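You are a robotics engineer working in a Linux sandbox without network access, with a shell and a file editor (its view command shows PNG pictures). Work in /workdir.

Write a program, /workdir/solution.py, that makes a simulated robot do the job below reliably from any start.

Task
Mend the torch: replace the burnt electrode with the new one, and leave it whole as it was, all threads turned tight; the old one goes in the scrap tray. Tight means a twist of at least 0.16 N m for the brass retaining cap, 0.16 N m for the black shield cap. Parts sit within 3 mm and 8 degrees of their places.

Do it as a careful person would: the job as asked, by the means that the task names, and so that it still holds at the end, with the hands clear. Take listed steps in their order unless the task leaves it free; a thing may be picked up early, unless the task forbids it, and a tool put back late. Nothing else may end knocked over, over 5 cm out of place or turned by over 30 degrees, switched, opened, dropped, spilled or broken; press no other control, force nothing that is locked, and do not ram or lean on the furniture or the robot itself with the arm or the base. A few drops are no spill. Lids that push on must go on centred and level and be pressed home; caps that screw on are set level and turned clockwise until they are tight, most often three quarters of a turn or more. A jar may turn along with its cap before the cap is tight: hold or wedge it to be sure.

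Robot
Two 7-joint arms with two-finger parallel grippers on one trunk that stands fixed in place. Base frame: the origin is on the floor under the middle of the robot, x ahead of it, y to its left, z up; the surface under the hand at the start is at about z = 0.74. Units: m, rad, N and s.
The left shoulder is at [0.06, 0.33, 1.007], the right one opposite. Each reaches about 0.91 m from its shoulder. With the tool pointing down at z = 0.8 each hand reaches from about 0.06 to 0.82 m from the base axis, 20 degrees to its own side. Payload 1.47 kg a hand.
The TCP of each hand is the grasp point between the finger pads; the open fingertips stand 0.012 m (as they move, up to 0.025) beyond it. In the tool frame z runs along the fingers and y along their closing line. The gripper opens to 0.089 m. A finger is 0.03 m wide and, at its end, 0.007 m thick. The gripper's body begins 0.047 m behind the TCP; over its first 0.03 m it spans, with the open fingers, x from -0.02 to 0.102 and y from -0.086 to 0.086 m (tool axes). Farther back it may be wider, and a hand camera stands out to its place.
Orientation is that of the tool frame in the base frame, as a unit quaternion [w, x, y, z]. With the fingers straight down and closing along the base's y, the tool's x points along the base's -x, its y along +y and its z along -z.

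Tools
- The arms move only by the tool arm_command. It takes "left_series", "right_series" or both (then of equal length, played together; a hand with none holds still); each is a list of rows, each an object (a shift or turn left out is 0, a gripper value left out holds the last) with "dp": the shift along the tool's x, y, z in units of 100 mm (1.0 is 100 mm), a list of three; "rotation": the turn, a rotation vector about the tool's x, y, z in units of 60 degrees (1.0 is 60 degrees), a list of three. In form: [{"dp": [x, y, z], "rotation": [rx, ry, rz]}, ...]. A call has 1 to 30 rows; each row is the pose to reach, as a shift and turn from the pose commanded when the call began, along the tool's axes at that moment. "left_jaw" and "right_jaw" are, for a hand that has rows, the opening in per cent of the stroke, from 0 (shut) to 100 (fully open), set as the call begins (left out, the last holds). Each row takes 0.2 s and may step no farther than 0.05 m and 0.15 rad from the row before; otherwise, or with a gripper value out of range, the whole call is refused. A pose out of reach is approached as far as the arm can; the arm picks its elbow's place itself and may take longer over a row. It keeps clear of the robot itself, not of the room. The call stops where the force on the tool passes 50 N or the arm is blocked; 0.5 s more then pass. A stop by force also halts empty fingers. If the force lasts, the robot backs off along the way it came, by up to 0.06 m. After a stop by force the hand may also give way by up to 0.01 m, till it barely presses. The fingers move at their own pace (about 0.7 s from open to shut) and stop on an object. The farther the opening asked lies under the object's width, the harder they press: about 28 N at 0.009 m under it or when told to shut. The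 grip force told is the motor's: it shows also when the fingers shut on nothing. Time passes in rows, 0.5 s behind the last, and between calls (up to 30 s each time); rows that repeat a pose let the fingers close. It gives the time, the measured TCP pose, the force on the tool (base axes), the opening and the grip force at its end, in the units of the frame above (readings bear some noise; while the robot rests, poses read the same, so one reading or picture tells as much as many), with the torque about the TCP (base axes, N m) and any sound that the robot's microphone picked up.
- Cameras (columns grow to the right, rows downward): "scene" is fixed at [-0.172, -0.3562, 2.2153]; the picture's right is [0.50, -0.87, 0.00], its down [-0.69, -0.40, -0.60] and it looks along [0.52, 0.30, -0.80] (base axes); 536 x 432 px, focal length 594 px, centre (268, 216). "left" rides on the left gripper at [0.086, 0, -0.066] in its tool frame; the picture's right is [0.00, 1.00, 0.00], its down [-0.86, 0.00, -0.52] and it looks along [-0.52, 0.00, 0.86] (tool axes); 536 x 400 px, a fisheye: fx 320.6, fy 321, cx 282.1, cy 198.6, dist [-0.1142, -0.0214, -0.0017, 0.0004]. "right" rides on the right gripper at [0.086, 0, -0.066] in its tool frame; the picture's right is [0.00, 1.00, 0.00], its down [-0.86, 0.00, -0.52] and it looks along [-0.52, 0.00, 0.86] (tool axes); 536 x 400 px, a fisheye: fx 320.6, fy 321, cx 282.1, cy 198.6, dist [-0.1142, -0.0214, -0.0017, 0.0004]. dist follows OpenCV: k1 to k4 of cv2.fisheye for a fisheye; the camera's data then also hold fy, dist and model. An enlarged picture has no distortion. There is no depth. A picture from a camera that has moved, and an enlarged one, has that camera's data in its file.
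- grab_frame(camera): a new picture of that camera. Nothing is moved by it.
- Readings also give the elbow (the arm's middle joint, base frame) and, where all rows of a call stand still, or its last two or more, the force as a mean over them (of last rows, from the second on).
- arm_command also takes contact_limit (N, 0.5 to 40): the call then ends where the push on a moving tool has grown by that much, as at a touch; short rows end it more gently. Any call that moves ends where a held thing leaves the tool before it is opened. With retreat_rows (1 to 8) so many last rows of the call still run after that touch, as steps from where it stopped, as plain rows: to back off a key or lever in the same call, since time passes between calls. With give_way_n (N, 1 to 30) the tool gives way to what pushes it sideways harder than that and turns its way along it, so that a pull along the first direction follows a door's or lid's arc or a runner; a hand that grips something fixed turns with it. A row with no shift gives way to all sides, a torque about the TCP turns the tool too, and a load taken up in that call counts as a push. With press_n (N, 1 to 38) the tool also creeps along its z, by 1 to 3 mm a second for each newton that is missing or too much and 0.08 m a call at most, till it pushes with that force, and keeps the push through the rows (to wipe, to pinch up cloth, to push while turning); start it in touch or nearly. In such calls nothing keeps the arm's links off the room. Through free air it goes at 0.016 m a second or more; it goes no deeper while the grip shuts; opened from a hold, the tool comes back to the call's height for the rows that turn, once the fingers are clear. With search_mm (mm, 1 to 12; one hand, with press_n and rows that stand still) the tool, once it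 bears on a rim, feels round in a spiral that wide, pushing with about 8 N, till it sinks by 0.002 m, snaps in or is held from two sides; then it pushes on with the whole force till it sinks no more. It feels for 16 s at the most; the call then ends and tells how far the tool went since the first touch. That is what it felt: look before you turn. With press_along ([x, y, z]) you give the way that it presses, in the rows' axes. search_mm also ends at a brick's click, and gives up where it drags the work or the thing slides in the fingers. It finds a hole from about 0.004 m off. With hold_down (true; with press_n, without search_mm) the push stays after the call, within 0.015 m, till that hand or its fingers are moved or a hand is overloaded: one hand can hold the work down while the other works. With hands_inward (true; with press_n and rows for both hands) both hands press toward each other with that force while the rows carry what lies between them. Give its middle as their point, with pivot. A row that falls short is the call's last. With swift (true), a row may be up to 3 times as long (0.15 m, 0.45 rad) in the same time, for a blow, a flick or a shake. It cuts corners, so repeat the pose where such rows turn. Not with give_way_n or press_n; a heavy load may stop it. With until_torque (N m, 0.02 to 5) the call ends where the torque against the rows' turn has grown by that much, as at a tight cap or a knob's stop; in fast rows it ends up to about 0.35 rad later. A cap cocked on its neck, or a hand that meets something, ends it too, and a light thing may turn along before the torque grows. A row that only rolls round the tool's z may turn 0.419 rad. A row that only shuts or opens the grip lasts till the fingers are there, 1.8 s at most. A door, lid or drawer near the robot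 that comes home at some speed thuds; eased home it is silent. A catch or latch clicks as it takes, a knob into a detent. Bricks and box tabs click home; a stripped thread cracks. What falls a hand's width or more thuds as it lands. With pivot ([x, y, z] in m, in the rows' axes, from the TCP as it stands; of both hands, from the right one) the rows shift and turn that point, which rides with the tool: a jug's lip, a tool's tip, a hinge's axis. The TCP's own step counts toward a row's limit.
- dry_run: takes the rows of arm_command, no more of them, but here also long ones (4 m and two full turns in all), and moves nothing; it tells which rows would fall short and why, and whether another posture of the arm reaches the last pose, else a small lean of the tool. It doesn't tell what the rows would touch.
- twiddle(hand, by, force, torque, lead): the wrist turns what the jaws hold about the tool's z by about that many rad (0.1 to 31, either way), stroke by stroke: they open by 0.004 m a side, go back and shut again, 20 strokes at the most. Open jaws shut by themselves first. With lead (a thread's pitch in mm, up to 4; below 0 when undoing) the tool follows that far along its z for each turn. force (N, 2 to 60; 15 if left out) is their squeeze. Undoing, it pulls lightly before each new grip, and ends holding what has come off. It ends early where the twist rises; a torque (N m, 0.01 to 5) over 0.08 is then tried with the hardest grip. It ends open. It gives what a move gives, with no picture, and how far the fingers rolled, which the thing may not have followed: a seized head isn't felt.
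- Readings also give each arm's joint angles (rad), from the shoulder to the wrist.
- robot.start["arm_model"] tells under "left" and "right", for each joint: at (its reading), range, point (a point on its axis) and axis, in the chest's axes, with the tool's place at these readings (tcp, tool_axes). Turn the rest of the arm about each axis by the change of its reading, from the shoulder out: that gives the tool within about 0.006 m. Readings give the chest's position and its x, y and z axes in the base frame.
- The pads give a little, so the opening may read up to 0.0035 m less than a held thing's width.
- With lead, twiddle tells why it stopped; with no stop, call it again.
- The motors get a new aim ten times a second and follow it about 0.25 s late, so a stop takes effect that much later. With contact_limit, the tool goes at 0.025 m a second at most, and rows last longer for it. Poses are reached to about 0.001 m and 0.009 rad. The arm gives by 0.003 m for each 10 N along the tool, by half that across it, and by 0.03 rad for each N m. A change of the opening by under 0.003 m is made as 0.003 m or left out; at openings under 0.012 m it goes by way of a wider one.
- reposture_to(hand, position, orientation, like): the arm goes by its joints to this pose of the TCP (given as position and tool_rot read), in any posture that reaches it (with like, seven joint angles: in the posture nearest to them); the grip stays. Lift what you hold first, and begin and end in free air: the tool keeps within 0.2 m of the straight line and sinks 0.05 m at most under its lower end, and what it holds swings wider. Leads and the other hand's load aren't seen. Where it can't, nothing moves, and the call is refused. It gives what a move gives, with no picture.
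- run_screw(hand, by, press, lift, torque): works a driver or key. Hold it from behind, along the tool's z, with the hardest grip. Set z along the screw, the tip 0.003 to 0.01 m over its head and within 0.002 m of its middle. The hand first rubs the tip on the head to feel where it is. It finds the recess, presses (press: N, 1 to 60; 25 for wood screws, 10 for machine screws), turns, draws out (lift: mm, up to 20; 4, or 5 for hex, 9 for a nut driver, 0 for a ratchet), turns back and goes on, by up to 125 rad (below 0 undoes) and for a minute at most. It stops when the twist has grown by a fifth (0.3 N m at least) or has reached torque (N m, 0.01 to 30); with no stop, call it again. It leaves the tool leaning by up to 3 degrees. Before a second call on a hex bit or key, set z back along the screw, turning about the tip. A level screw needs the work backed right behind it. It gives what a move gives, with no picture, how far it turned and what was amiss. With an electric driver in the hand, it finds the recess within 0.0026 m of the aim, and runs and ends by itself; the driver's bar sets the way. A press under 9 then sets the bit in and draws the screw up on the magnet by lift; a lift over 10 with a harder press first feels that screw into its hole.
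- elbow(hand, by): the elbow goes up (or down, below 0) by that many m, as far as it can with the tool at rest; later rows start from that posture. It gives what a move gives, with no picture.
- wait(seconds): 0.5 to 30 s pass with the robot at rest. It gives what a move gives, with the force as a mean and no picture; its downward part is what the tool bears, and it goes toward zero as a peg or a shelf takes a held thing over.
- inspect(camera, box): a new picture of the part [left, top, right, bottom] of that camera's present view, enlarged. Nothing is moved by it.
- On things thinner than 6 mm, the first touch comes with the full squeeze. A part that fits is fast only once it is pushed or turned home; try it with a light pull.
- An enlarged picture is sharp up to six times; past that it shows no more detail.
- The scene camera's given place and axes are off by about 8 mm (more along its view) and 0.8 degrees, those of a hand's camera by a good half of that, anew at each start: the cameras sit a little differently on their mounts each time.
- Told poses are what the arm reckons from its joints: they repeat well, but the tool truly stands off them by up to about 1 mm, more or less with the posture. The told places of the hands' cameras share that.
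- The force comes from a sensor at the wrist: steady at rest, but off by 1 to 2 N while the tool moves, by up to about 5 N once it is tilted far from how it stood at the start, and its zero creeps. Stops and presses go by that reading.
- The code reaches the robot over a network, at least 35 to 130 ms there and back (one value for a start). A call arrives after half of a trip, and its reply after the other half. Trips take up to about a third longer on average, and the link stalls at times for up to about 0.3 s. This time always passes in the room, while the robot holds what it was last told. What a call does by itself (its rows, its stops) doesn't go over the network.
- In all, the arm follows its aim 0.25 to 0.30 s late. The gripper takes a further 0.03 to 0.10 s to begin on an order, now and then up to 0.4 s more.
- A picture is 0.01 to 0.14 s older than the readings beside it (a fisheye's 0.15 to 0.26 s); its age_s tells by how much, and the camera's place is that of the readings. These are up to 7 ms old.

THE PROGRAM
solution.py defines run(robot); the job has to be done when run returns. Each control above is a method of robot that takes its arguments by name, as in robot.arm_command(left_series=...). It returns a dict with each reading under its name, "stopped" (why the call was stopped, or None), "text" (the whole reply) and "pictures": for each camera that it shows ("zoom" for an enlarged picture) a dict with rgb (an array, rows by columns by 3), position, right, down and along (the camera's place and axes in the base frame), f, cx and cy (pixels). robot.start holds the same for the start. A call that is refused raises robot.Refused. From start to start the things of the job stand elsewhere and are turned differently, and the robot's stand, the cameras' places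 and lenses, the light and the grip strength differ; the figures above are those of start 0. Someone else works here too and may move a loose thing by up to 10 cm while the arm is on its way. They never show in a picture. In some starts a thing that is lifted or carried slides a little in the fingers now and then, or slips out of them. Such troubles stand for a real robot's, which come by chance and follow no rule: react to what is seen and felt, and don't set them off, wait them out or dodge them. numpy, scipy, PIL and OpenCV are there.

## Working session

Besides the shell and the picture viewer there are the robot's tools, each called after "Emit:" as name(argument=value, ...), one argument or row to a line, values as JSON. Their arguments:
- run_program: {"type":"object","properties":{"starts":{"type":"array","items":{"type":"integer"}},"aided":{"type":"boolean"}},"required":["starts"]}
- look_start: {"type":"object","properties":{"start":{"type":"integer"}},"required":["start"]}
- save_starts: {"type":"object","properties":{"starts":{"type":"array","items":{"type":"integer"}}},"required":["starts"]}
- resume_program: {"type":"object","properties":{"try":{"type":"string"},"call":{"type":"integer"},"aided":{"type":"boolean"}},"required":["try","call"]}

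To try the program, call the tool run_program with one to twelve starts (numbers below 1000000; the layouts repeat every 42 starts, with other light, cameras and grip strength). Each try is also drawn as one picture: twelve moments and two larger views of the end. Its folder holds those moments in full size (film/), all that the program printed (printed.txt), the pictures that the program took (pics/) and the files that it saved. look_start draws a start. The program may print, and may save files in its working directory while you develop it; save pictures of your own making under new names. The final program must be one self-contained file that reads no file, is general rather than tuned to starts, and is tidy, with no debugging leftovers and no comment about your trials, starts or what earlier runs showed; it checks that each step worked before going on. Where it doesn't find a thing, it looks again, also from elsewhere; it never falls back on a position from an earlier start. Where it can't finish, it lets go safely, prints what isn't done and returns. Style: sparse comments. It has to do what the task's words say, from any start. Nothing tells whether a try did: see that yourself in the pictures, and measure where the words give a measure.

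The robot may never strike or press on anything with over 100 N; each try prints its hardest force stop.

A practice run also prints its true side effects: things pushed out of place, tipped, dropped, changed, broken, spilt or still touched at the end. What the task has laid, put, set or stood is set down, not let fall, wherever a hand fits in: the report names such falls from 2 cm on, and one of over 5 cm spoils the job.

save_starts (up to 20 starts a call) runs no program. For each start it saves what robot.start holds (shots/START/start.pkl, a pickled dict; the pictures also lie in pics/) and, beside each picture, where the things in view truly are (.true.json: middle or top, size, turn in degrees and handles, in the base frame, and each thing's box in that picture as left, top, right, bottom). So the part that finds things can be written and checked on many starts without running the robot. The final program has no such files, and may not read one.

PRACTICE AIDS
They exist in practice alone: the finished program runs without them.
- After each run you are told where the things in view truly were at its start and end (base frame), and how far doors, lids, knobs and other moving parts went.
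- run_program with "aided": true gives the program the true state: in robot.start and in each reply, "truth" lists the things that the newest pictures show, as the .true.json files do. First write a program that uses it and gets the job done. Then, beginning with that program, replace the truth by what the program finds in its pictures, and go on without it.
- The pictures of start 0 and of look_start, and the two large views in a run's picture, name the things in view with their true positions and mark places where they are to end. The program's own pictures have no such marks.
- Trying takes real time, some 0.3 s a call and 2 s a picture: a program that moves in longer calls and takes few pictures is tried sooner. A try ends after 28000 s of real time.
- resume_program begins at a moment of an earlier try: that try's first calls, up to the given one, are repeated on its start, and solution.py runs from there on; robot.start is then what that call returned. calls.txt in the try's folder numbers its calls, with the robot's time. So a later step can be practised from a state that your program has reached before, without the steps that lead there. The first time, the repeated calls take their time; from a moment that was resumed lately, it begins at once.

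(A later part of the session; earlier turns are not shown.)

Emit:
run_program(
  starts=[254,253,263,265,266,268,269,272,273,274,275,276],
)

```text
start 254: the program ran to its end; ended at 535 s after 309 calls; force stops 0; side effects: none; picture: runs/033_start254/film.png
truly, at the start (base frame, m): new electrode middle [0.649, 0.246, 0.758], turned 54.0 degrees; torch shield middle [0.6, 0.16, 0.85], turned -90.0 degrees; black shield cap middle [0.6, 0.16, 0.82], turned -90.0 degrees; plasma scrap top [0.751, 0.156, 0.744], turned 149.0 degrees; drive roll middle [0.56, -0.088, 0.747], turned -90.0 degrees; blue wire guide middle [0.555, -0.174, 0.755], turned -90.0 degrees; white wire guide middle [0.615, -0.17, 0.755], turned -90.0 degrees; drive roll middle [0.64, -0.088, 0.747], turned -90.0 degrees; brass wire guide middle [0.675, -0.173, 0.755], turned -90.0 degrees
truly, at the end (base frame, m): new electrode middle [0.6, 0.16, 0.832], turned 54.0 degrees; copper nozzle middle [0.6, 0.16, 0.837], turned -90.0 degrees; torch shield middle [0.6, 0.16, 0.85], turned -96.0 degrees; brass retaining cap middle [0.6, 0.16, 0.819], turned 106.0 degrees; black shield cap middle [0.6, 0.16, 0.82], turned 110.0 degrees; burnt electrode middle [0.74, 0.145, 0.75], turned -38.0 degrees; plasma scrap top [0.751, 0.156, 0.744], turned 149.0 degrees; pressure arm middle [0.568, -0.582, 0.752], turned -90.0 degrees; scrap tray middle [0.751, 0.156, 0.752], turned 149.0 degrees; drive roll middle [0.56, -0.088, 0.747], turned -90.0 degrees; drive roll middle [0.64, -0.088, 0.747], turned -90.0 degrees; pressure arm middle [0.663, -0.582, 0.752], turned -90.0 degrees; black roll knob middle [0.735, -0.09, 0.749], turned -90.0 degrees; blue wire guide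 middle [0.555, -0.174, 0.755], turned -90.0 degrees; white wire guide middle [0.615, -0.17, 0.755], turned -90.0 degrees; leaflet middle [0.955, 0.15, 0.873], turned -88.0 degrees
The brass retaining cap is turned to 0.28 N m.
The black shield cap is turned to 0.27 N m.
The torch is mended.
t 534.8 calls 254 pics 55 reposes 4

start 253: the program ran to its end; ended at 545 s after 307 calls; force stops 0; side effects: none; picture: runs/033_start253/film.png
truly, at the start (base frame, m): new electrode middle [0.676, 0.21, 0.758], turned 14.0 degrees; torch shield middle [0.6, 0.21, 0.85], turned -90.0 degrees; black shield cap middle [0.6, 0.21, 0.82], turned -90.0 degrees; plasma scrap top [0.608, 0.068, 0.744], turned -88.0 degrees; blue wire guide middle [0.555, -0.124, 0.755], turned -90.0 degrees; drive roll middle [0.56, -0.038, 0.747], turned -90.0 degrees; white wire guide middle [0.615, -0.12, 0.755], turned -90.0 degrees; drive roll middle [0.64, -0.038, 0.747], turned -90.0 degrees; scrap tray middle [0.608, 0.068, 0.752], turned -88.0 degrees; brass wire guide middle [0.675, -0.123, 0.755], turned -90.0 degrees
truly, at the end (base frame, m): new electrode middle [0.6, 0.21, 0.832], turned 12.0 degrees; copper nozzle middle [0.6, 0.21, 0.837], turned -79.0 degrees; torch shield middle [0.6, 0.21, 0.85], turned -90.0 degrees; brass retaining cap middle [0.6, 0.21, 0.819], turned 104.0 degrees; black shield cap middle [0.6, 0.21, 0.82], turned 107.0 degrees; burnt electrode middle [0.617, 0.066, 0.762], turned -90.0 degrees; plasma scrap top [0.608, 0.068, 0.744], turned -88.0 degrees; scrap tray middle [0.608, 0.068, 0.752], turned -88.0 degrees; drive roll middle [0.56, -0.038, 0.747], turned -90.0 degrees; drive roll middle [0.64, -0.038,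 0.747], turned -90.0 degrees; leaflet middle [0.844, 0.238, 0.873], turned -77.0 degrees; pressure arm middle [0.568, -0.532, 0.752], turned -90.0 degrees; black roll knob middle [0.735, -0.04, 0.749], turned -90.0 degrees; blue wire guide middle [0.555, -0.124, 0.755], turned -90.0 degrees; white wire guide middle [0.615, -0.12, 0.755], turned -90.0 degrees; brass wire guide middle [0.675, -0.123, 0.755], turned -90.0 degrees
The brass retaining cap is turned to 0.29 N m.
The black shield cap is turned to 0.31 N m.
The torch is mended.
t 545.3 calls 252 pics 55 reposes 2

start 263: the program ran to its end; ended at 548 s after 316 calls; force stops 0; side effects: none; picture: runs/033_start263/film.png
truly, at the start (base frame, m): new electrode middle [0.657, 0.143, 0.758], turned 49.0 degrees; torch shield middle [0.55, 0.16, 0.85], turned -90.0 degrees; black shield cap middle [0.55, 0.16, 0.82], turned -90.0 degrees; plasma scrap top [0.457, 0.034, 0.744], turned -107.0 degrees; scrap tray middle [0.457, 0.034, 0.752], turned -107.0 degrees; drive roll middle [0.51, -0.088, 0.747], turned -90.0 degrees; blue wire guide middle [0.505, -0.174, 0.755], turned -90.0 degrees; white wire guide middle [0.565, -0.17, 0.755], turned -90.0 degrees; drive roll middle [0.59, -0.088, 0.747], turned -90.0 degrees
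truly, at the end (base frame, m): new electrode middle [0.55, 0.16, 0.832], turned 49.0 degrees; copper nozzle middle [0.55, 0.16, 0.837], turned -95.0 degrees; torch shield middle [0.55, 0.16, 0.85], turned -91.0 degrees; brass retaining cap middle [0.55, 0.16, 0.819], turned 109.0 degrees; black shield cap middle [0.55, 0.16, 0.82], turned 106.0 degrees; burnt electrode middle [0.457, 0.032, 0.762], turned -30.0 degrees; plasma scrap top [0.457, 0.034, 0.744], turned -107.0 degrees; scrap tray middle [0.457, 0.034, 0.752], turned -107.0 degrees; leaflet middle [0.843, 0.17, 0.873], turned -94.0 degrees; drive roll middle [0.59, -0.088, 0.747], turned -90.0 degrees; drive roll middle [0.51, -0.088, 0.747], turned -90.0 degrees; pressure arm middle [0.518, -0.582, 0.752], turned -90.0 degrees; black roll knob middle [0.685, -0.09, 0.749], turned -90.0 degrees; white wire guide middle [0.565, -0.17, 0.755], turned -90.0 degrees; pressure arm middle [0.613, -0.582, 0.752], turned -90.0 degrees; blue wire guide middle [0.505, -0.174, 0.755], turned -90.0 degrees
Looking for it again: the shield slipped out of the fingers.
The brass retaining cap is turned to 0.30 N m.
The black shield cap is turned to 0.28 N m.
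The torch is mended.
t 547.6 calls 258 pics 57 reposes 2

start 265: the program ran to its end; ended at 520 s after 307 calls; force stops 0; side effects: none; picture: runs/033_start265/film.png
truly, at the start (base frame, m): new electrode middle [0.647, 0.121, 0.758], turned -178.0 degrees; torch shield middle [0.55, 0.16, 0.85], turned -90.0 degrees; black shield cap middle [0.55, 0.16, 0.82], turned -90.0 degrees; plasma scrap top [0.553, 0.018, 0.744], turned -66.0 degrees; blue wire guide middle [0.505, -0.174, 0.755], turned -90.0 degrees; drive roll middle [0.51, -0.088, 0.747], turned -90.0 degrees; white wire guide middle [0.565, -0.17, 0.755], turned -90.0 degrees; scrap tray middle [0.553, 0.018, 0.752], turned -66.0 degrees; drive roll middle [0.59, -0.088, 0.747], turned -90.0 degrees; brass wire guide middle [0.625, -0.172, 0.755], turned -90.0 degrees
truly, at the end (base frame, m): new electrode middle [0.55, 0.16, 0.832], turned -178.0 degrees; copper nozzle middle [0.55, 0.16, 0.837], turned -91.0 degrees; torch shield middle [0.55, 0.16, 0.85], turned -90.0 degrees; brass retaining cap middle [0.55, 0.16, 0.819], turned 109.0 degrees; black shield cap middle [0.55, 0.16, 0.82], turned 93.0 degrees; burnt electrode middle [0.554, 0.024, 0.762], turned -149.0 degrees; plasma scrap top [0.553, 0.018, 0.744], turned -66.0 degrees; scrap tray middle [0.553, 0.018, 0.752], turned -66.0 degrees; leaflet middle [0.854, 0.192, 0.873], turned -91.0 degrees; drive roll middle [0.59, -0.088, 0.747], turned -90.0 degrees; drive roll middle [0.51, -0.088, 0.747], turned -90.0 degrees; black roll knob middle [0.685, -0.09, 0.749], turned -90.0 degrees; pressure arm middle [0.518, -0.582, 0.752], turned -90.0 degrees; white wire guide middle [0.565, -0.17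, 0.755], turned -90.0 degrees; blue wire guide middle [0.505, -0.174, 0.755], turned -90.0 degrees; brass wire guide middle [0.625, -0.172, 0.755], turned -90.0 degrees
The brass retaining cap is turned to 0.27 N m.
The black shield cap is turned to 0.27 N m.
The torch is mended.
t 520.3 calls 252 pics 55 reposes 2

start 266: the program ran to its end; ended at 546 s after 313 calls; force stops 0; side effects: none; picture: runs/033_start266/film.png
truly, at the start (base frame, m): new electrode middle [0.555, 0.361, 0.758], turned -99.0 degrees; torch shield middle [0.6, 0.26, 0.85], turned -90.0 degrees; black shield cap middle [0.6, 0.26, 0.82], turned -90.0 degrees; plasma scrap top [0.55, 0.111, 0.744], turned 128.0 degrees; blue wire guide middle [0.555, -0.074, 0.755], turned -90.0 degrees; drive roll middle [0.56, 0.012, 0.747], turned -90.0 degrees; scrap tray middle [0.55, 0.111, 0.752], turned 128.0 degrees
truly, at the end (base frame, m): new electrode middle [0.6, 0.26, 0.832], turned -100.0 degrees; copper nozzle middle [0.6, 0.26, 0.837], turned -90.0 degrees; torch shield middle [0.6, 0.26, 0.85], turned -89.0 degrees; brass retaining cap middle [0.6, 0.26, 0.819], turned 108.0 degrees; black shield cap middle [0.6, 0.26, 0.82], turned 109.0 degrees; burnt electrode middle [0.553, 0.112, 0.762], turned -135.0 degrees; plasma scrap top [0.55, 0.111, 0.744], turned 128.0 degrees; scrap tray middle [0.55, 0.111, 0.752], turned 128.0 degrees; drive roll middle [0.56, 0.012, 0.747], turned -90.0 degrees; drive roll middle [0.64, 0.012, 0.747], turned -90.0 degrees; blue wire guide middle [0.555, -0.074, 0.755], turned -90.0 degrees; white wire guide middle [0.615, -0.07, 0.755], turned -90.0 degrees; black roll knob middle [0.735, 0.01, 0.749], turned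 -90.0 degrees; leaflet middle [0.849, 0.259, 0.873], turned -94.0 degrees; brass wire guide middle [0.675, -0.073, 0.755], turned -90.0 degrees; black roll knob middle [0.735, -0.06, 0.749], turned -90.0 degrees
The brass retaining cap is turned to 0.27 N m.
The black shield cap is turned to 0.28 N m.
The torch is mended.
t 546.1 calls 258 pics 55 reposes 4

start 268: the program ran to its end; ended at 614 s after 348 calls; force stops 0; side effects: none; picture: runs/033_start268/film.png
truly, at the start (base frame, m): new electrode middle [0.717, 0.25, 0.758], turned 50.0 degrees; torch shield middle [0.7, 0.16, 0.85], turned -90.0 degrees; black shield cap middle [0.7, 0.16, 0.82], turned -90.0 degrees; plasma scrap top [0.61, 0.01, 0.744], turned -116.0 degrees; scrap tray middle [0.61, 0.01, 0.752], turned -116.0 degrees
truly, at the end (base frame, m): copper nozzle middle [0.7, 0.16, 0.837], turned -90.0 degrees; torch shield middle [0.7, 0.16, 0.85], turned -90.0 degrees; brass retaining cap middle [0.7, 0.16, 0.819], turned 127.0 degrees; black shield cap middle [0.7, 0.16, 0.82], turned 109.0 degrees; burnt electrode middle [0.613, 0.016, 0.762], turned -30.0 degrees; plasma scrap top [0.61, 0.01, 0.744], turned -116.0 degrees; scrap tray middle [0.61, 0.01, 0.752], turned -116.0 degrees; drive roll middle [0.66, -0.088, 0.747], turned -90.0 degrees; drive roll middle [0.74, -0.088, 0.747], turned -90.0 degrees; leaflet middle [0.921, 0.234, 0.873], turned -86.0 degrees; blue wire guide middle [0.655, -0.174, 0.755], turned -90.0 degrees
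The brass retaining cap is turned to 0.27 N m.
The black shield cap is turned to 0.27 N m.
The torch is mended.
t 614.0 calls 282 pics 66 reposes 12

start 269: the program ran to its end; ended at 543 s after 319 calls; force stops 0; side effects: none; picture: runs/033_start269/film.png
truly, at the start (base frame, m): new electrode middle [0.697, 0.182, 0.758], turned 82.0 degrees; torch shield middle [0.6, 0.16, 0.85], turned -90.0 degrees; black shield cap middle [0.6, 0.16, 0.82], turned -90.0 degrees; plasma scrap top [0.589, 0.01, 0.744], turned -87.0 degrees; blue wire guide middle [0.555, -0.174, 0.755], turned -90.0 degrees; drive roll middle [0.56, -0.088, 0.747], turned -90.0 degrees; scrap tray middle [0.589, 0.01, 0.752], turned -87.0 degrees; white wire guide middle [0.615, -0.17, 0.755], turned -90.0 degrees; drive roll middle [0.64, -0.088, 0.747], turned -90.0 degrees; brass wire guide middle [0.675, -0.172, 0.755], turned -90.0 degrees
truly, at the end (base frame, m): new electrode middle [0.6, 0.16, 0.832], turned 82.0 degrees; copper nozzle middle [0.6, 0.16, 0.837], turned -84.0 degrees; torch shield middle [0.6, 0.16, 0.85], turned -90.0 degrees; brass retaining cap middle [0.6, 0.16, 0.819], turned 109.0 degrees; black shield cap middle [0.6, 0.16, 0.82], turned 111.0 degrees; burnt electrode middle [0.588, 0.012, 0.762], turned -90.0 degrees; plasma scrap top [0.589, 0.01, 0.744], turned -87.0 degrees; scrap tray middle [0.589, 0.01, 0.752], turned -87.0 degrees; drive roll middle [0.56, -0.088, 0.747], turned -90.0 degrees; pressure arm middle [0.568, -0.582, 0.752], turned -90.0 degrees; drive roll middle [0.64, -0.088, 0.747], turned -90.0 degrees; leaflet middle [0.898, 0.22, 0.873], turned -88.0 degrees; black roll knob middle [0.735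, -0.09, 0.749], turned -90.0 degrees; blue wire guide middle [0.555, -0.174, 0.755], turned -90.0 degrees; white wire guide middle [0.615, -0.17, 0.755], turned -90.0 degrees; pressure arm middle [0.663, -0.582, 0.752], turned -90.0 degrees
The brass retaining cap is turned to 0.28 N m.
The black shield cap is turned to 0.27 N m.
The torch is mended.
t 543.0 calls 264 pics 55 reposes 5

start 272: the program ran to its end; ended at 529 s after 307 calls; force stops 0; side effects: none; picture: runs/033_start272/film.png
truly, at the start (base frame, m): new electrode middle [0.697, 0.198, 0.758], turned -77.0 degrees; torch shield middle [0.55, 0.16, 0.85], turned -90.0 degrees; black shield cap middle [0.55, 0.16, 0.82], turned -90.0 degrees; plasma scrap top [0.524, 0.024, 0.744], turned 158.0 degrees; drive roll middle [0.51, -0.088, 0.747], turned -90.0 degrees; scrap tray middle [0.524, 0.024, 0.752], turned 158.0 degrees; blue wire guide middle [0.505, -0.174, 0.755], turned -90.0 degrees; drive roll middle [0.59, -0.088, 0.747], turned -90.0 degrees; white wire guide middle [0.565, -0.17, 0.755], turned -90.0 degrees; brass wire guide middle [0.625, -0.173, 0.755], turned -90.0 degrees; black roll knob middle [0.685, -0.09, 0.749], turned -90.0 degrees; black roll knob middle [0.685, -0.16, 0.749], turned -90.0 degrees
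truly, at the end (base frame, m): new electrode middle [0.55, 0.16, 0.832], turned -77.0 degrees; copper nozzle middle [0.55, 0.16, 0.837], turned -86.0 degrees; torch shield middle [0.55, 0.16, 0.85], turned -89.0 degrees; brass retaining cap middle [0.55, 0.16, 0.819], turned 108.0 degrees; black shield cap middle [0.55, 0.16, 0.82], turned 109.0 degrees; burnt electrode middle [0.523, 0.02, 0.762], turned -30.0 degrees; plasma scrap top [0.524, 0.024, 0.744], turned 158.0 degrees; pressure arm middle [0.518, -0.582, 0.752], turned -90.0 degrees; scrap tray middle [0.524, 0.024, 0.752], turned 158.0 degrees; pressure arm middle [0.613, -0.582, 0.752], turned -90.0 degrees; drive roll middle [0.59, -0.088, 0.747], turned -90.0 degrees; drive roll middle [0.51, -0.088, 0.747], turned -90.0 degrees; leaflet middle [0.885, 0.146, 0.873], turned -86.0 degrees; black roll knob middle [0.685, -0.09, 0.749], turned -90.0 degrees; white wire guide middle [0.565, -0.17, 0.755], turned -90.0 degrees; blue wire guide middle [0.505, -0.174, 0.755], turned -90.0 degrees
The brass retaining cap is turned to 0.28 N m.
The black shield cap is turned to 0.27 N m.
The torch is mended.
t 528.9 calls 252 pics 55 reposes 2

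start 273: the program ran to its end; ended at 625 s after 357 calls; force stops 0; side effects: none; picture: runs/033_start273/film.png
truly, at the start (base frame, m): new electrode middle [0.711, -0.044, 0.758], turned -112.0 degrees; torch shield middle [0.55, 0.16, 0.85], turned -90.0 degrees; black shield cap middle [0.55, 0.16, 0.82], turned -90.0 degrees; plasma scrap top [0.545, 0.003, 0.744], turned -106.0 degrees; drive roll middle [0.51, -0.088, 0.747], turned -90.0 degrees; blue wire guide middle [0.505, -0.174, 0.755], turned -90.0 degrees; scrap tray middle [0.545, 0.003, 0.752], turned -106.0 degrees; white wire guide middle [0.565, -0.17, 0.755], turned -90.0 degrees; drive roll middle [0.59, -0.088, 0.747], turned -90.0 degrees; brass wire guide middle [0.625, -0.173, 0.755], turned -90.0 degrees; black roll knob middle [0.685, -0.09, 0.749], turned -90.0 degrees; black roll knob middle [0.685, -0.16, 0.749], turned -90.0 degrees
truly, at the end (base frame, m): copper nozzle middle [0.55, 0.16, 0.837], turned -90.0 degrees; torch shield middle [0.55, 0.16, 0.85], turned -75.0 degrees; brass retaining cap middle [0.55, 0.16, 0.819], turned 108.0 degrees; black shield cap middle [0.55, 0.16, 0.82], turned 105.0 degrees; burnt electrode middle [0.546, 0.004, 0.762], turned -30.0 degrees; scrap tray middle [0.545, 0.003, 0.752], turned -106.0 degrees; pressure arm middle [0.518, -0.582, 0.752], turned -90.0 degrees; leaflet middle [0.864, 0.203, 0.873], turned -82.0 degrees; pressure arm middle [0.613, -0.582, 0.752], turned -90.0 degrees; white wire guide middle [0.565, -0.17, 0.755], turned -90.0 degrees; brass wire guide middle [0.625, -0.173, 0.755], turned -90.0 degrees; black roll knob middle [0.685, -0.16, 0.749], turned -90.0 degrees
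The brass retaining cap is turned to 0.29 N m.
The black shield cap is turned to 0.28 N m.
The torch is mended.
t 624.6 calls 287 pics 70 reposes 7

start 274: the program ran to its end; ended at 575 s after 327 calls; force stops 0; side effects: none; picture: runs/033_start274/film.png
truly, at the start (base frame, m): new electrode middle [0.804, 0.213, 0.758], turned -144.0 degrees; torch shield middle [0.65, 0.26, 0.85], turned -90.0 degrees; black shield cap middle [0.65, 0.26, 0.82], turned -90.0 degrees; plasma scrap top [0.627, 0.115, 0.744], turned 50.0 degrees; blue wire guide middle [0.605, -0.074, 0.755], turned -90.0 degrees; drive roll middle [0.61, 0.012, 0.747], turned -90.0 degrees; white wire guide middle [0.665, -0.07, 0.755], turned -90.0 degrees; scrap tray middle [0.627, 0.115, 0.752], turned 50.0 degrees
truly, at the end (base frame, m): new electrode middle [0.65, 0.26, 0.832], turned -103.0 degrees; copper nozzle middle [0.651, 0.26, 0.837], turned -90.0 degrees; torch shield middle [0.65, 0.26, 0.85], turned -90.0 degrees; brass retaining cap middle [0.65, 0.26, 0.819], turned 106.0 degrees; black shield cap middle [0.65, 0.26, 0.82], turned 109.0 degrees; burnt electrode middle [0.627, 0.112, 0.762], turned -45.0 degrees; plasma scrap top [0.627, 0.115, 0.744], turned 50.0 degrees; scrap tray middle [0.627, 0.115, 0.752], turned 50.0 degrees; drive roll middle [0.61, 0.012, 0.747], turned -90.0 degrees; drive roll middle [0.69, 0.012, 0.747], turned -90.0 degrees; blue wire guide middle [0.605, -0.074, 0.755], turned -90.0 degrees; white wire guide middle [0.665, -0.07, 0.755], turned -90.0 degrees; black roll knob middle [0.785, 0.01, 0.749], turned -90.0 degrees; brass wire guide middle [0.725, -0.073, 0.755], turned -90.0 degrees; pressure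 arm middle [0.618, -0.482, 0.752], turned -90.0 degrees; black roll knob middle [0.785, -0.06, 0.749], turned -90.0 degrees
The brass retaining cap is turned to 0.30 N m.
The black shield cap is turned to 0.30 N m.
The torch is mended.
t 575.2 calls 268 pics 59 reposes 3

start 275: the program ran to its end; ended at 559 s after 331 calls; force stops 0; side effects: none; picture: runs/033_start275/film.png
truly, at the start (base frame, m): new electrode middle [0.775, 0.26, 0.758], turned 69.0 degrees; torch shield middle [0.7, 0.21, 0.85], turned -90.0 degrees; black shield cap middle [0.7, 0.21, 0.82], turned -90.0 degrees; plasma scrap top [0.692, 0.064, 0.744], turned -106.0 degrees
truly, at the end (base frame, m): new electrode middle [0.7, 0.21, 0.832], turned 19.0 degrees; copper nozzle middle [0.7, 0.209, 0.837], turned -88.0 degrees; torch shield middle [0.7, 0.21, 0.85], turned -90.0 degrees; brass retaining cap middle [0.7, 0.21, 0.819], turned 109.0 degrees; black shield cap middle [0.7, 0.21, 0.82], turned 108.0 degrees; burnt electrode middle [0.688, 0.062, 0.762], turned -30.0 degrees; plasma scrap top [0.692, 0.064, 0.744], turned -106.0 degrees; scrap tray middle [0.692, 0.064, 0.752], turned -106.0 degrees; drive roll middle [0.66, -0.038, 0.747], turned -90.0 degrees; drive roll middle [0.74, -0.038, 0.747], turned -90.0 degrees; blue wire guide middle [0.655, -0.124, 0.755], turned -90.0 degrees; white wire guide middle [0.715, -0.12, 0.755], turned -90.0 degrees; leaflet middle [0.922, 0.306, 0.873], turned -85.0 degrees; black roll knob middle [0.835, -0.04, 0.749], turned -90.0 degrees
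The brass retaining cap is turned to 0.28 N m.
The black shield cap is turned to 0.28 N m.
The torch is mended.
t 559.2 calls 271 pics 60 reposes 3

start 276: the program ran to its end; ended at 586 s after 331 calls; force stops 0; side effects: none; picture: runs/033_start276/film.png
truly, at the start (base frame, m): new electrode middle [0.801, 0.174, 0.758], turned 4.0 degrees; torch shield middle [0.7, 0.21, 0.85], turned -90.0 degrees; black shield cap middle [0.7, 0.21, 0.82], turned -90.0 degrees; plasma scrap top [0.657, 0.067, 0.744], turned 74.0 degrees; blue wire guide middle [0.655, -0.124, 0.755], turned -90.0 degrees; drive roll middle [0.66, -0.038, 0.747], turned -90.0 degrees; scrap tray middle [0.657, 0.067, 0.752], turned 74.0 degrees
truly, at the end (base frame, m): new electrode middle [0.7, 0.21, 0.832], turned 12.0 degrees; copper nozzle middle [0.7, 0.21, 0.837], turned -85.0 degrees; torch shield middle [0.7, 0.21, 0.85], turned -88.0 degrees; brass retaining cap middle [0.7, 0.21, 0.819], turned 109.0 degrees; black shield cap middle [0.7, 0.21, 0.82], turned 108.0 degrees; burnt electrode middle [0.656, 0.066, 0.762], turned -30.0 degrees; plasma scrap top [0.657, 0.067, 0.744], turned 74.0 degrees; scrap tray middle [0.657, 0.067, 0.752], turned 74.0 degrees; drive roll middle [0.66, -0.038, 0.747], turned -90.0 degrees; drive roll middle [0.74, -0.038, 0.747], turned -90.0 degrees; blue wire guide middle [0.655, -0.124, 0.755], turned -90.0 degrees; pressure arm middle [0.668, -0.532, 0.752], turned -90.0 degrees; white wire guide middle [0.715, -0.12, 0.755], turned -90.0 degrees; black roll knob middle [0.835, -0.04, 0.749], turned -90.0 degrees
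The brass retaining cap is turned to 0.30 N m.
The black shield cap is turned to 0.30 N m.
The torch is mended.
t 585.8 calls 272 pics 59 reposes 4
```

```bash
cd /workdir && for r in 268 273 275; do echo == $r; grep -v "  match" runs/033_start$r/say.txt | grep -A22 "HANDLE new" | cut -c1-170 | head -40; grep "match new" runs/033_start$r/say.txt | tail -2; done
```

```text
== 268
[c140 p32] HANDLE new electrode fit_on False
[c141 p32] choose 0 102 ((array([0.7163, 0.251 , 0.779 ]), 90, 0), np.int64(5))
[c150 p35] gap new electrode 5.932e-07 [-0.1  0.3  0.5]
[c153 p36] HANDLE nozzle fit_on False
[c154 p36] choose 0 113 ((array([0.5235, 0.2248, 0.784 ]), 90, 0), np.int64(5))
[c163 p39] gap nozzle 0.0001007 [ 0.2 -0.1  0.1]
[c166 p40] HANDLE brass retaining cap fit_on False
[c167 p40] choose 0 99 ((array([0.5239, 0.1285, 0.771 ]), 90, 0), np.int64(5))
[c168 p42] find brass retaining cap [array([0.5238, 0.1288, 0.7555])]
[c173 p46] examined [0.5238 0.1288 0.7555] (np.float64(0.07599048579553494), array([0.5245, 0.1394, 0.7569]), array([-0.8001,  0.5996, -0.0159]))
[c177 p47] ASTRAY (array([0.3539, 0.0938, 0.98  ]), 210, 30) [ 0.3959 -0.4406  0.5     2.4734 -0.3706  0.9926  1.5823] [ 0.401 -0.442  0.497  2.475 -0.375  0.993  1.587]
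[c184 p51] examined [0.4838 0.1688 0.74  ] (np.float64(0.9097350715747261), array([0.484, 0.165, 0.74 ]), array([0., 0., 1.]))
[c184 p51] found brass retaining cap [0.484  0.165  0.7555] [0. 0. 1.] 0.9097 2
[c184 p51] HANDLE brass retaining cap fit_on False
[c186 p51] choose 0 115 ((array([0.484, 0.165, 0.771]), 75, 0), np.int64(5))
[c195 p54] gap brass retaining cap 0.0047 [ 0.1 -0.2  0.3]
[c227 p56] HANDLE shield fit_on False
[c228 p56] choose 0 86 ((array([0.5878, 0.2575, 0.767 ]), 90, 0), np.int64(5))
[c237 p59] gap shield 9.972e-05 [ 0.5 -0.4  0.1]
[c240 p60] HANDLE black shield cap fit_on False
[c241 p60] choose 0 109 ((array([0.5883, 0.1772, 0.773 ]), 90, 0), np.int64(5))
[c251 p63] gap black shield cap 0.0044 [ 0.6 -0.8  0.6]
[c145 p35]   match new electrode [0.7165 0.2504 0.74  ] [0. 0. 1.] [0.606] 0.73333335
[c153 p36]   match new electrode [0.7003 0.1605 0.8139] [0. 0. 1.] [0.5899] 0.8
== 273
[c132 p32] HANDLE new electrode fit_on False
[c133 p32] choose 63 115 ((array([ 0.7114, -0.0436,  0.779 ]), np.float64(150.0), 20), np.int64(3))
[c141 p35] choose 1 1400 ((array([0.5024, 0.2728, 0.7795]), 210, 20), np.int64(5))
[c143 p35] gap new electrode -0.000402 [-0.1  0.2 -0.5]
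[c145 p36] HANDLE new electrode fit_on False
[c149 p36] choose 0 104 ((array([0.5037, 0.2736, 0.779 ]), 90, 0), np.int64(5))
[c158 p39] gap new electrode -0.0002005 [-0.5  0.2  0.1]
[c161 p40] HANDLE nozzle fit_on False
[c162 p40] choose 0 103 ((array([0.4392, 0.0972, 0.784 ]), 90, 0), np.int64(5))
[c171 p43] gap nozzle -9.671e-05 [-1.   0.3  0.4]
[c174 p44] HANDLE brass retaining cap fit_on False
[c175 p44] choose 0 100 ((array([0.3737, 0.1301, 0.771 ]), 90, 0), np.int64(5))
[c184 p47] gap brass retaining cap 0.0049 [-0.4 -0.1  0.1]
[c212 p49] HANDLE shield fit_on False
[c213 p49] choose 0 86 ((array([0.4381, 0.2571, 0.767 ]), 90, 0), np.int64(5))
[c214 p51] find shield [array([0.4377, 0.2568, 0.7555])]
[c219 p53] examined [0.4377 0.2568 0.7555] (np.float64(0.048132822361318925), array([0.4343, 0.276 , 0.7585]), array([-0.9454,  0.0686, -0.3186]))
[c222 p58] examined [ 0.7383 -0.0913  0.74  ] (np.float64(0.08991201550612468), array([ 0.7052, -0.0839,  0.7585]), array([ 0.6815,  0.6706, -0.2931]))
[c226 p60] examined [0.4343 0.3327 0.74  ] (np.float64(0.8842670238415362), array([0.4367, 0.336 , 0.74  ]), array([0., 0., 1.]))
[c226 p60] found shield [0.4367 0.336  0.7555] [0. 0. 1.] 0.8843 3
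[c226 p60] HANDLE shield fit_on False
[c230 p60] choose 0 104 ((array([0.4367, 0.336 , 0.767 ]), 75, 0), np.int64(5))
[c239 p63] gap shield 0.0006001 [-0.5  0.3  0.8]
[c242 p64] HANDLE black shield cap fit_on False
[c243 p64] choose 0 109 ((array([0.4381, 0.178 , 0.773 ]), 90, 0), np.int64(5))
[c253 p67] gap black shield cap 0.0049 [-0.6 -0.2  0.2]
[c153 p39]   match new electrode [0.5034 0.2738 0.74  ] [0. 0. 1.] [0.6459] 0.53333336
[c161 p40]   match new electrode [0.5502 0.1605 0.8144] [0. 0. 1.] [0.5889] 0.8
== 275
[c134 p32] HANDLE new electrode fit_on False
[c135 p32] choose 48 84 ((array([0.7748, 0.2597, 0.779 ]), np.float64(170.0), 20), np.int64(3))
[c143 p35] choose 0 1400 ((array([0.6043, 0.1616, 0.7795]), 120, 20), np.int64(5))
[c145 p35] gap new electrode -1.261e-05 [0.  0.9 0.8]
[c147 p36] HANDLE new electrode fit_on False
[c149 p36] choose 0 93 ((array([0.6049, 0.1621, 0.779 ]), 90, 0), np.int64(5))
[c158 p39] gap new electrode 1.172e-06 [0.4 0.7 1. ]
[c161 p40] HANDLE nozzle fit_on False
[c162 p40] choose 0 110 ((array([0.5249, 0.1785, 0.784 ]), 90, 0), np.int64(5))
[c171 p44] gap nozzle 0.005695 [-0.1  0.8 -0.8]
[c172 p44] gap nozzle -0.0005046 [0.2 0.8 0.1]
[c175 p45] HANDLE brass retaining cap fit_on False
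[c176 p45] choose 0 103 ((array([0.5248, 0.2735, 0.771 ]), 90, 0), np.int64(5))
[c185 p48] gap brass retaining cap 0.005 [0.1 1.1 0.2]
[c213 p50] HANDLE shield fit_on False
[c214 p50] choose 0 88 ((array([0.5879, 0.3046, 0.767 ]), 90, 0), np.int64(5))
[c223 p53] gap shield 0.0001 [0.4 1.1 0.6]
[c226 p54] HANDLE black shield cap fit_on False
[c227 p54] choose 0 108 ((array([0.5887, 0.2254, 0.773 ]), 90, 0), np.int64(5))
[c237 p57] gap black shield cap 0.004601 [1.  1.  0.5]
[c153 p39]   match new electrode [0.6048 0.1621 0.74  ] [0. 0. 1.] [0.5784] 0.46666667
[c161 p40]   match new electrode [0.7002 0.2098 0.8148] [0. 0. 1.] [0.5354] 0.8
```

Emit:
run_program(
  starts=[277,279,280,282,285,287,290,292,171],
)

```text
start 277: the program ran to its end; ended at 525 s after 311 calls; force stops 0; side effects: none; picture: runs/034_start277/film.png
truly, at the start (base frame, m): new electrode middle [0.633, 0.11, 0.758], turned 92.0 degrees; torch shield middle [0.55, 0.16, 0.85], turned -90.0 degrees; black shield cap middle [0.55, 0.16, 0.82], turned -90.0 degrees; plasma scrap top [0.503, 0.02, 0.744], turned -90.0 degrees; drive roll middle [0.51, -0.088, 0.747], turned -90.0 degrees; blue wire guide middle [0.505, -0.174, 0.755], turned -90.0 degrees; scrap tray middle [0.503, 0.02, 0.752], turned -90.0 degrees; white wire guide middle [0.565, -0.17, 0.755], turned -90.0 degrees; drive roll middle [0.59, -0.088, 0.747], turned -90.0 degrees; brass wire guide middle [0.625, -0.173, 0.755], turned -90.0 degrees
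truly, at the end (base frame, m): new electrode middle [0.55, 0.16, 0.832], turned 92.0 degrees; copper nozzle middle [0.55, 0.16, 0.837], turned -89.0 degrees; torch shield middle [0.55, 0.159, 0.85], turned -90.0 degrees; brass retaining cap middle [0.55, 0.16, 0.819], turned 107.0 degrees; black shield cap middle [0.55, 0.16, 0.82], turned 108.0 degrees; burnt electrode middle [0.507, 0.024, 0.762], turned -90.0 degrees; plasma scrap top [0.503, 0.02, 0.744], turned -90.0 degrees; scrap tray middle [0.503, 0.02, 0.752], turned -90.0 degrees; pressure arm middle [0.518, -0.582, 0.752], turned -90.0 degrees; leaflet middle [0.862, 0.206, 0.873], turned -94.0 degrees; drive roll middle [0.59, -0.088, 0.747], turned -90.0 degrees; drive roll middle [0.51, -0.088, 0.747], turned -90.0 degrees; black roll knob middle [0.685, -0.09, 0.749], turned -90.0 degrees; pressure arm middle [0.613, -0.582, 0.752], turned -90.0 degrees; white wire guide middle [0.565, -0.17, 0.755], turned -90.0 degrees; blue wire guide middle [0.505, -0.174, 0.755], turned -90.0 degrees
The brass retaining cap is turned to 0.30 N m.
The black shield cap is turned to 0.28 N m.
The torch is mended.
t 525.2 calls 256 pics 55 reposes 4

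start 279: the program ran to its end; ended at 538 s after 309 calls; force stops 0; side effects: none; picture: runs/034_start279/film.png
truly, at the start (base frame, m): new electrode middle [0.701, 0.149, 0.758], turned 127.0 degrees; torch shield middle [0.6, 0.16, 0.85], turned -90.0 degrees; black shield cap middle [0.6, 0.16, 0.82], turned -90.0 degrees; plasma scrap top [0.545, 0.023, 0.744], turned -67.0 degrees; blue wire guide middle [0.555, -0.174, 0.755], turned -90.0 degrees; drive roll middle [0.56, -0.088, 0.747], turned -90.0 degrees; scrap tray middle [0.545, 0.023, 0.752], turned -67.0 degrees
truly, at the end (base frame, m): new electrode middle [0.6, 0.16, 0.832], turned 127.0 degrees; copper nozzle middle [0.6, 0.16, 0.837], turned -90.0 degrees; torch shield middle [0.6, 0.16, 0.85], turned -90.0 degrees; brass retaining cap middle [0.6, 0.16, 0.819], turned 108.0 degrees; black shield cap middle [0.6, 0.16, 0.82], turned 107.0 degrees; burnt electrode middle [0.544, 0.028, 0.762], turned -135.0 degrees; plasma scrap top [0.545, 0.023, 0.744], turned -67.0 degrees; scrap tray middle [0.545, 0.023, 0.752], turned -67.0 degrees; drive roll middle [0.56, -0.088, 0.747], turned -90.0 degrees; leaflet middle [0.88, 0.169, 0.873], turned -96.0 degrees; drive roll middle [0.64, -0.088, 0.747], turned -90.0 degrees; black roll knob middle [0.735, -0.09, 0.749], turned -90.0 degrees; blue wire guide middle [0.555, -0.174, 0.755], turned -90.0 degrees; white wire guide middle [0.615, -0.17, 0.755], turned -90.0 degrees; pressure arm middle [0.568, -0.582, 0.752], turned -90.0 degrees; brass wire guide middle [0.675, -0.173, 0.755], turned -90.0 degrees
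The brass retaining cap is turned to 0.29 N m.
The black shield cap is turned to 0.27 N m.
The torch is mended.
t 537.9 calls 254 pics 55 reposes 3

start 280: the program ran to its end; ended at 603 s after 345 calls; force stops 0; side effects: none; picture: runs/034_start280/film.png
truly, at the start (base frame, m): new electrode middle [0.713, 0.165, 0.758], turned -48.0 degrees; torch shield middle [0.7, 0.26, 0.85], turned -90.0 degrees; black shield cap middle [0.7, 0.26, 0.82], turned -90.0 degrees; plasma scrap top [0.666, 0.093, 0.744], turned -90.0 degrees; blue wire guide middle [0.655, -0.074, 0.755], turned -90.0 degrees
truly, at the end (base frame, m): copper nozzle middle [0.7, 0.26, 0.837], turned -90.0 degrees; torch shield middle [0.7, 0.26, 0.85], turned -91.0 degrees; brass retaining cap middle [0.7, 0.26, 0.819], turned 111.0 degrees; black shield cap middle [0.7, 0.26, 0.82], turned 111.0 degrees; burnt electrode middle [0.664, 0.092, 0.762], turned -90.0 degrees; plasma scrap top [0.666, 0.093, 0.744], turned -90.0 degrees; scrap tray middle [0.666, 0.093, 0.752], turned -90.0 degrees; drive roll middle [0.74, 0.012, 0.747], turned -90.0 degrees; blue wire guide middle [0.655, -0.074, 0.755], turned -90.0 degrees; white wire guide middle [0.715, -0.07, 0.755], turned -90.0 degrees; brass wire guide middle [0.775, -0.073, 0.755], turned -90.0 degrees; black roll knob middle [0.835, 0.01, 0.749], turned -90.0 degrees
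Looking for it again: the shield slipped out of the fingers.
The brass retaining cap is turned to 0.27 N m.
Looking for it again: the shield slipped out of the fingers.
The black shield cap is turned to 0.27 N m.
The torch is mended.
t 602.6 calls 277 pics 66 reposes 4

start 282: the program ran to its end; ended at 573 s after 328 calls; force stops 0; side effects: none; picture: runs/034_start282/film.png
truly, at the start (base frame, m): new electrode middle [0.79, 0.043, 0.758], turned 126.0 degrees; torch shield middle [0.7, 0.26, 0.85], turned -90.0 degrees; black shield cap middle [0.7, 0.26, 0.82], turned -90.0 degrees; plasma scrap top [0.655, 0.106, 0.744], turned -98.0 degrees; blue wire guide middle [0.655, -0.074, 0.755], turned -90.0 degrees; drive roll middle [0.66, 0.012, 0.747], turned -90.0 degrees; white wire guide middle [0.715, -0.07, 0.755], turned -90.0 degrees
truly, at the end (base frame, m): new electrode middle [0.7, 0.26, 0.832], turned -84.0 degrees; copper nozzle middle [0.7, 0.26, 0.837], turned -89.0 degrees; torch shield middle [0.7, 0.26, 0.85], turned -90.0 degrees; brass retaining cap middle [0.7, 0.26, 0.819], turned 106.0 degrees; black shield cap middle [0.7, 0.26, 0.82], turned 110.0 degrees; burnt electrode middle [0.653, 0.105, 0.762], turned -90.0 degrees; plasma scrap top [0.655, 0.106, 0.744], turned -98.0 degrees; scrap tray middle [0.655, 0.106, 0.752], turned -98.0 degrees; drive roll middle [0.66, 0.012, 0.747], turned -90.0 degrees; drive roll middle [0.74, 0.012, 0.747], turned -90.0 degrees; blue wire guide middle [0.655, -0.074, 0.755], turned -90.0 degrees; white wire guide middle [0.715, -0.07, 0.755], turned -90.0 degrees; brass wire guide middle [0.775, -0.073, 0.755], turned -90.0 degrees; black roll knob middle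 [0.835, 0.01, 0.749], turned -90.0 degrees
The brass retaining cap is turned to 0.29 N m.
The black shield cap is turned to 0.28 N m.
The torch is mended.
t 573.1 calls 269 pics 59 reposes 4

start 285: the program ran to its end; ended at 549 s after 313 calls; force stops 0; side effects: none; picture: runs/034_start285/film.png
truly, at the start (base frame, m): new electrode middle [0.694, 0.193, 0.758], turned 88.0 degrees; torch shield middle [0.6, 0.21, 0.85], turned -90.0 degrees; black shield cap middle [0.6, 0.21, 0.82], turned -90.0 degrees; plasma scrap top [0.519, 0.066, 0.744], turned -95.0 degrees; scrap tray middle [0.519, 0.066, 0.752], turned -95.0 degrees; blue wire guide middle [0.555, -0.124, 0.755], turned -90.0 degrees; drive roll middle [0.56, -0.038, 0.747], turned -90.0 degrees; white wire guide middle [0.615, -0.12, 0.755], turned -90.0 degrees; drive roll middle [0.64, -0.038, 0.747], turned -90.0 degrees; brass wire guide middle [0.675, -0.123, 0.755], turned -90.0 degrees
truly, at the end (base frame, m): new electrode middle [0.6, 0.21, 0.832], turned 88.0 degrees; copper nozzle middle [0.6, 0.21, 0.837], turned -88.0 degrees; torch shield middle [0.6, 0.21, 0.85], turned -78.0 degrees; brass retaining cap middle [0.6, 0.21, 0.819], turned 106.0 degrees; black shield cap middle [0.6, 0.21, 0.82], turned 94.0 degrees; burnt electrode middle [0.521, 0.066, 0.762], turned -90.0 degrees; plasma scrap top [0.519, 0.066, 0.744], turned -95.0 degrees; scrap tray middle [0.519, 0.066, 0.752], turned -95.0 degrees; pressure arm middle [0.568, -0.532, 0.752], turned -90.0 degrees; drive roll middle [0.56, -0.038, 0.747], turned -90.0 degrees; drive roll middle [0.64, -0.038, 0.747], turned -90.0 degrees; black roll knob middle [0.735, -0.04, 0.749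], turned -90.0 degrees; blue wire guide middle [0.555, -0.124, 0.755], turned -90.0 degrees; pressure arm middle [0.663, -0.532, 0.752], turned -90.0 degrees; white wire guide middle [0.615, -0.12, 0.755], turned -90.0 degrees; brass wire guide middle [0.675, -0.123, 0.755], turned -90.0 degrees
The brass retaining cap is turned to 0.30 N m.
The black shield cap is turned to 0.28 N m.
The torch is mended.
t 548.9 calls 257 pics 56 reposes 3

start 287: the program ran to its end; ended at 551 s after 319 calls; force stops 0; side effects: none; picture: runs/034_start287/film.png
truly, at the start (base frame, m): new electrode middle [0.63, 0.252, 0.758], turned -160.0 degrees; torch shield middle [0.65, 0.16, 0.85], turned -90.0 degrees; black shield cap middle [0.65, 0.16, 0.82], turned -90.0 degrees; plasma scrap top [0.582, 0.044, 0.744], turned 176.0 degrees; scrap tray middle [0.582, 0.044, 0.752], turned 176.0 degrees
truly, at the end (base frame, m): new electrode middle [0.651, 0.16, 0.832], turned -160.0 degrees; copper nozzle middle [0.65, 0.16, 0.837], turned -90.0 degrees; torch shield middle [0.65, 0.16, 0.85], turned -91.0 degrees; brass retaining cap middle [0.65, 0.16, 0.819], turned 105.0 degrees; black shield cap middle [0.65, 0.16, 0.82], turned 106.0 degrees; burnt electrode middle [0.582, 0.043, 0.762], turned -90.0 degrees; plasma scrap top [0.582, 0.044, 0.744], turned 176.0 degrees; scrap tray middle [0.582, 0.044, 0.752], turned 176.0 degrees; drive roll middle [0.61, -0.088, 0.747], turned -90.0 degrees; drive roll middle [0.69, -0.088, 0.747], turned -90.0 degrees; leaflet middle [0.922, 0.179, 0.873], turned -95.0 degrees; blue wire guide middle [0.605, -0.174, 0.755], turned -90.0 degrees; black roll knob middle [0.785, -0.09, 0.749],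 turned -90.0 degrees; white wire guide middle [0.665, -0.17, 0.755], turned -90.0 degrees
The brass retaining cap is turned to 0.29 N m.
The black shield cap is turned to 0.29 N m.
The torch is mended.
t 550.9 calls 263 pics 56 reposes 6

start 290: the program ran to its end; ended at 610 s after 353 calls; force stops 0; side effects: none; picture: runs/034_start290/film.png
truly, at the start (base frame, m): new electrode middle [0.815, 0.128, 0.758], turned 153.0 degrees; torch shield middle [0.7, 0.16, 0.85], turned -90.0 degrees; black shield cap middle [0.7, 0.16, 0.82], turned -90.0 degrees; plasma scrap top [0.658, 0.022, 0.744], turned 7.0 degrees; blue wire guide middle [0.655, -0.174, 0.755], turned -90.0 degrees; drive roll middle [0.66, -0.088, 0.747], turned -90.0 degrees; scrap tray middle [0.658, 0.022, 0.752], turned 7.0 degrees
truly, at the end (base frame, m): new electrode middle [0.7, 0.16, 0.832], turned 102.0 degrees; copper nozzle middle [0.7, 0.16, 0.837], turned -89.0 degrees; torch shield middle [0.7, 0.16, 0.85], turned -82.0 degrees; brass retaining cap middle [0.7, 0.16, 0.819], turned 108.0 degrees; black shield cap middle [0.7, 0.16, 0.82], turned 49.0 degrees; burnt electrode middle [0.656, 0.024, 0.762], turned -90.0 degrees; plasma scrap top [0.658, 0.022, 0.744], turned 7.0 degrees; scrap tray middle [0.658, 0.022, 0.752], turned 7.0 degrees; drive roll middle [0.66, -0.088, 0.747], turned -90.0 degrees; drive roll middle [0.74, -0.088, 0.747], turned -90.0 degrees; pressure arm middle [0.668, -0.582, 0.752], turned -90.0 degrees; blue wire guide middle [0.655, -0.174, 0.755], turned -90.0 degrees
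Looking for it again: the black shield cap slipped out of the fingers.
The brass retaining cap is turned to 0.27 N m.
The black shield cap is turned to 0.28 N m.
The torch is mended.
t 610.0 calls 291 pics 61 reposes 3

start 292: the program ran to its end; ended at 533 s after 312 calls; force stops 0; side effects: none; picture: runs/034_start292/film.png
truly, at the start (base frame, m): new electrode middle [0.662, 0.171, 0.758], turned -179.0 degrees; torch shield middle [0.55, 0.16, 0.85], turned -90.0 degrees; black shield cap middle [0.55, 0.16, 0.82], turned -90.0 degrees; plasma scrap top [0.467, 0.013, 0.744], turned -115.0 degrees; blue wire guide middle [0.505, -0.174, 0.755], turned -90.0 degrees; drive roll middle [0.51, -0.088, 0.747], turned -90.0 degrees; scrap tray middle [0.467, 0.013, 0.752], turned -115.0 degrees; white wire guide middle [0.565, -0.17, 0.755], turned -90.0 degrees; drive roll middle [0.59, -0.088, 0.747], turned -90.0 degrees; brass wire guide middle [0.625, -0.172, 0.755], turned -90.0 degrees
truly, at the end (base frame, m): new electrode middle [0.55, 0.16, 0.832], turned -179.0 degrees; copper nozzle middle [0.55, 0.16, 0.837], turned -89.0 degrees; torch shield middle [0.55, 0.16, 0.85], turned -90.0 degrees; brass retaining cap middle [0.55, 0.16, 0.819], turned 90.0 degrees; black shield cap middle [0.55, 0.16, 0.82], turned 93.0 degrees; burnt electrode middle [0.471, 0.016, 0.762], turned -45.0 degrees; plasma scrap top [0.467, 0.013, 0.744], turned -115.0 degrees; scrap tray middle [0.467, 0.013, 0.752], turned -115.0 degrees; leaflet middle [0.861, 0.173, 0.873], turned -91.0 degrees; drive roll middle [0.59, -0.088, 0.747], turned -90.0 degrees; drive roll middle [0.51, -0.088, 0.747], turned -90.0 degrees; pressure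 arm middle [0.518, -0.582, 0.752], turned -90.0 degrees; black roll knob middle [0.685, -0.09, 0.749], turned -90.0 degrees; white wire guide middle [0.565, -0.17, 0.755], turned -90.0 degrees; pressure arm middle [0.613, -0.582, 0.752], turned -90.0 degrees; blue wire guide middle [0.505, -0.174, 0.755], turned -90.0 degrees
The brass retaining cap is turned to 0.31 N m.
The black shield cap is turned to 0.27 N m.
The torch is mended.
t 533.3 calls 257 pics 55 reposes 5

start 171: the program ran to its end; ended at 603 s after 351 calls; force stops 0; side effects: none; picture: runs/034_start171/film.png
truly, at the start (base frame, m): new electrode middle [0.791, 0.168, 0.758], turned -123.0 degrees; torch shield middle [0.65, 0.21, 0.85], turned -90.0 degrees; black shield cap middle [0.65, 0.21, 0.82], turned -90.0 degrees; plasma scrap top [0.596, 0.06, 0.744], turned -84.0 degrees; blue wire guide middle [0.605, -0.124, 0.755], turned -90.0 degrees; drive roll middle [0.61, -0.038, 0.747], turned -90.0 degrees; scrap tray middle [0.596, 0.06, 0.752], turned -84.0 degrees; white wire guide middle [0.665, -0.12, 0.755], turned -90.0 degrees
truly, at the end (base frame, m): copper nozzle middle [0.65, 0.21, 0.837], turned -78.0 degrees; torch shield middle [0.65, 0.21, 0.85], turned -82.0 degrees; brass retaining cap middle [0.65, 0.21, 0.819], turned 77.0 degrees; black shield cap middle [0.65, 0.21, 0.82], turned 108.0 degrees; burnt electrode middle [0.599, 0.058, 0.762], turned -90.0 degrees; plasma scrap top [0.596, 0.06, 0.744], turned -84.0 degrees; scrap tray middle [0.596, 0.06, 0.752], turned -84.0 degrees; drive roll middle [0.61, -0.038, 0.747], turned -90.0 degrees; drive roll middle [0.69, -0.038, 0.747], turned -90.0 degrees; white wire guide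 middle [0.665, -0.12, 0.755], turned -90.0 degrees; pressure arm middle [0.618, -0.532, 0.752], turned -90.0 degrees; black roll knob middle [0.785, -0.04, 0.749], turned -90.0 degrees; brass wire guide middle [0.725, -0.123, 0.755], turned -90.0 degrees
Looking for it again: the brass retaining cap slipped out of the fingers.
The brass retaining cap is turned to 0.30 N m.
The black shield cap is turned to 0.27 N m.
The torch is mended.
t 603.4 calls 284 pics 66 reposes 4
```

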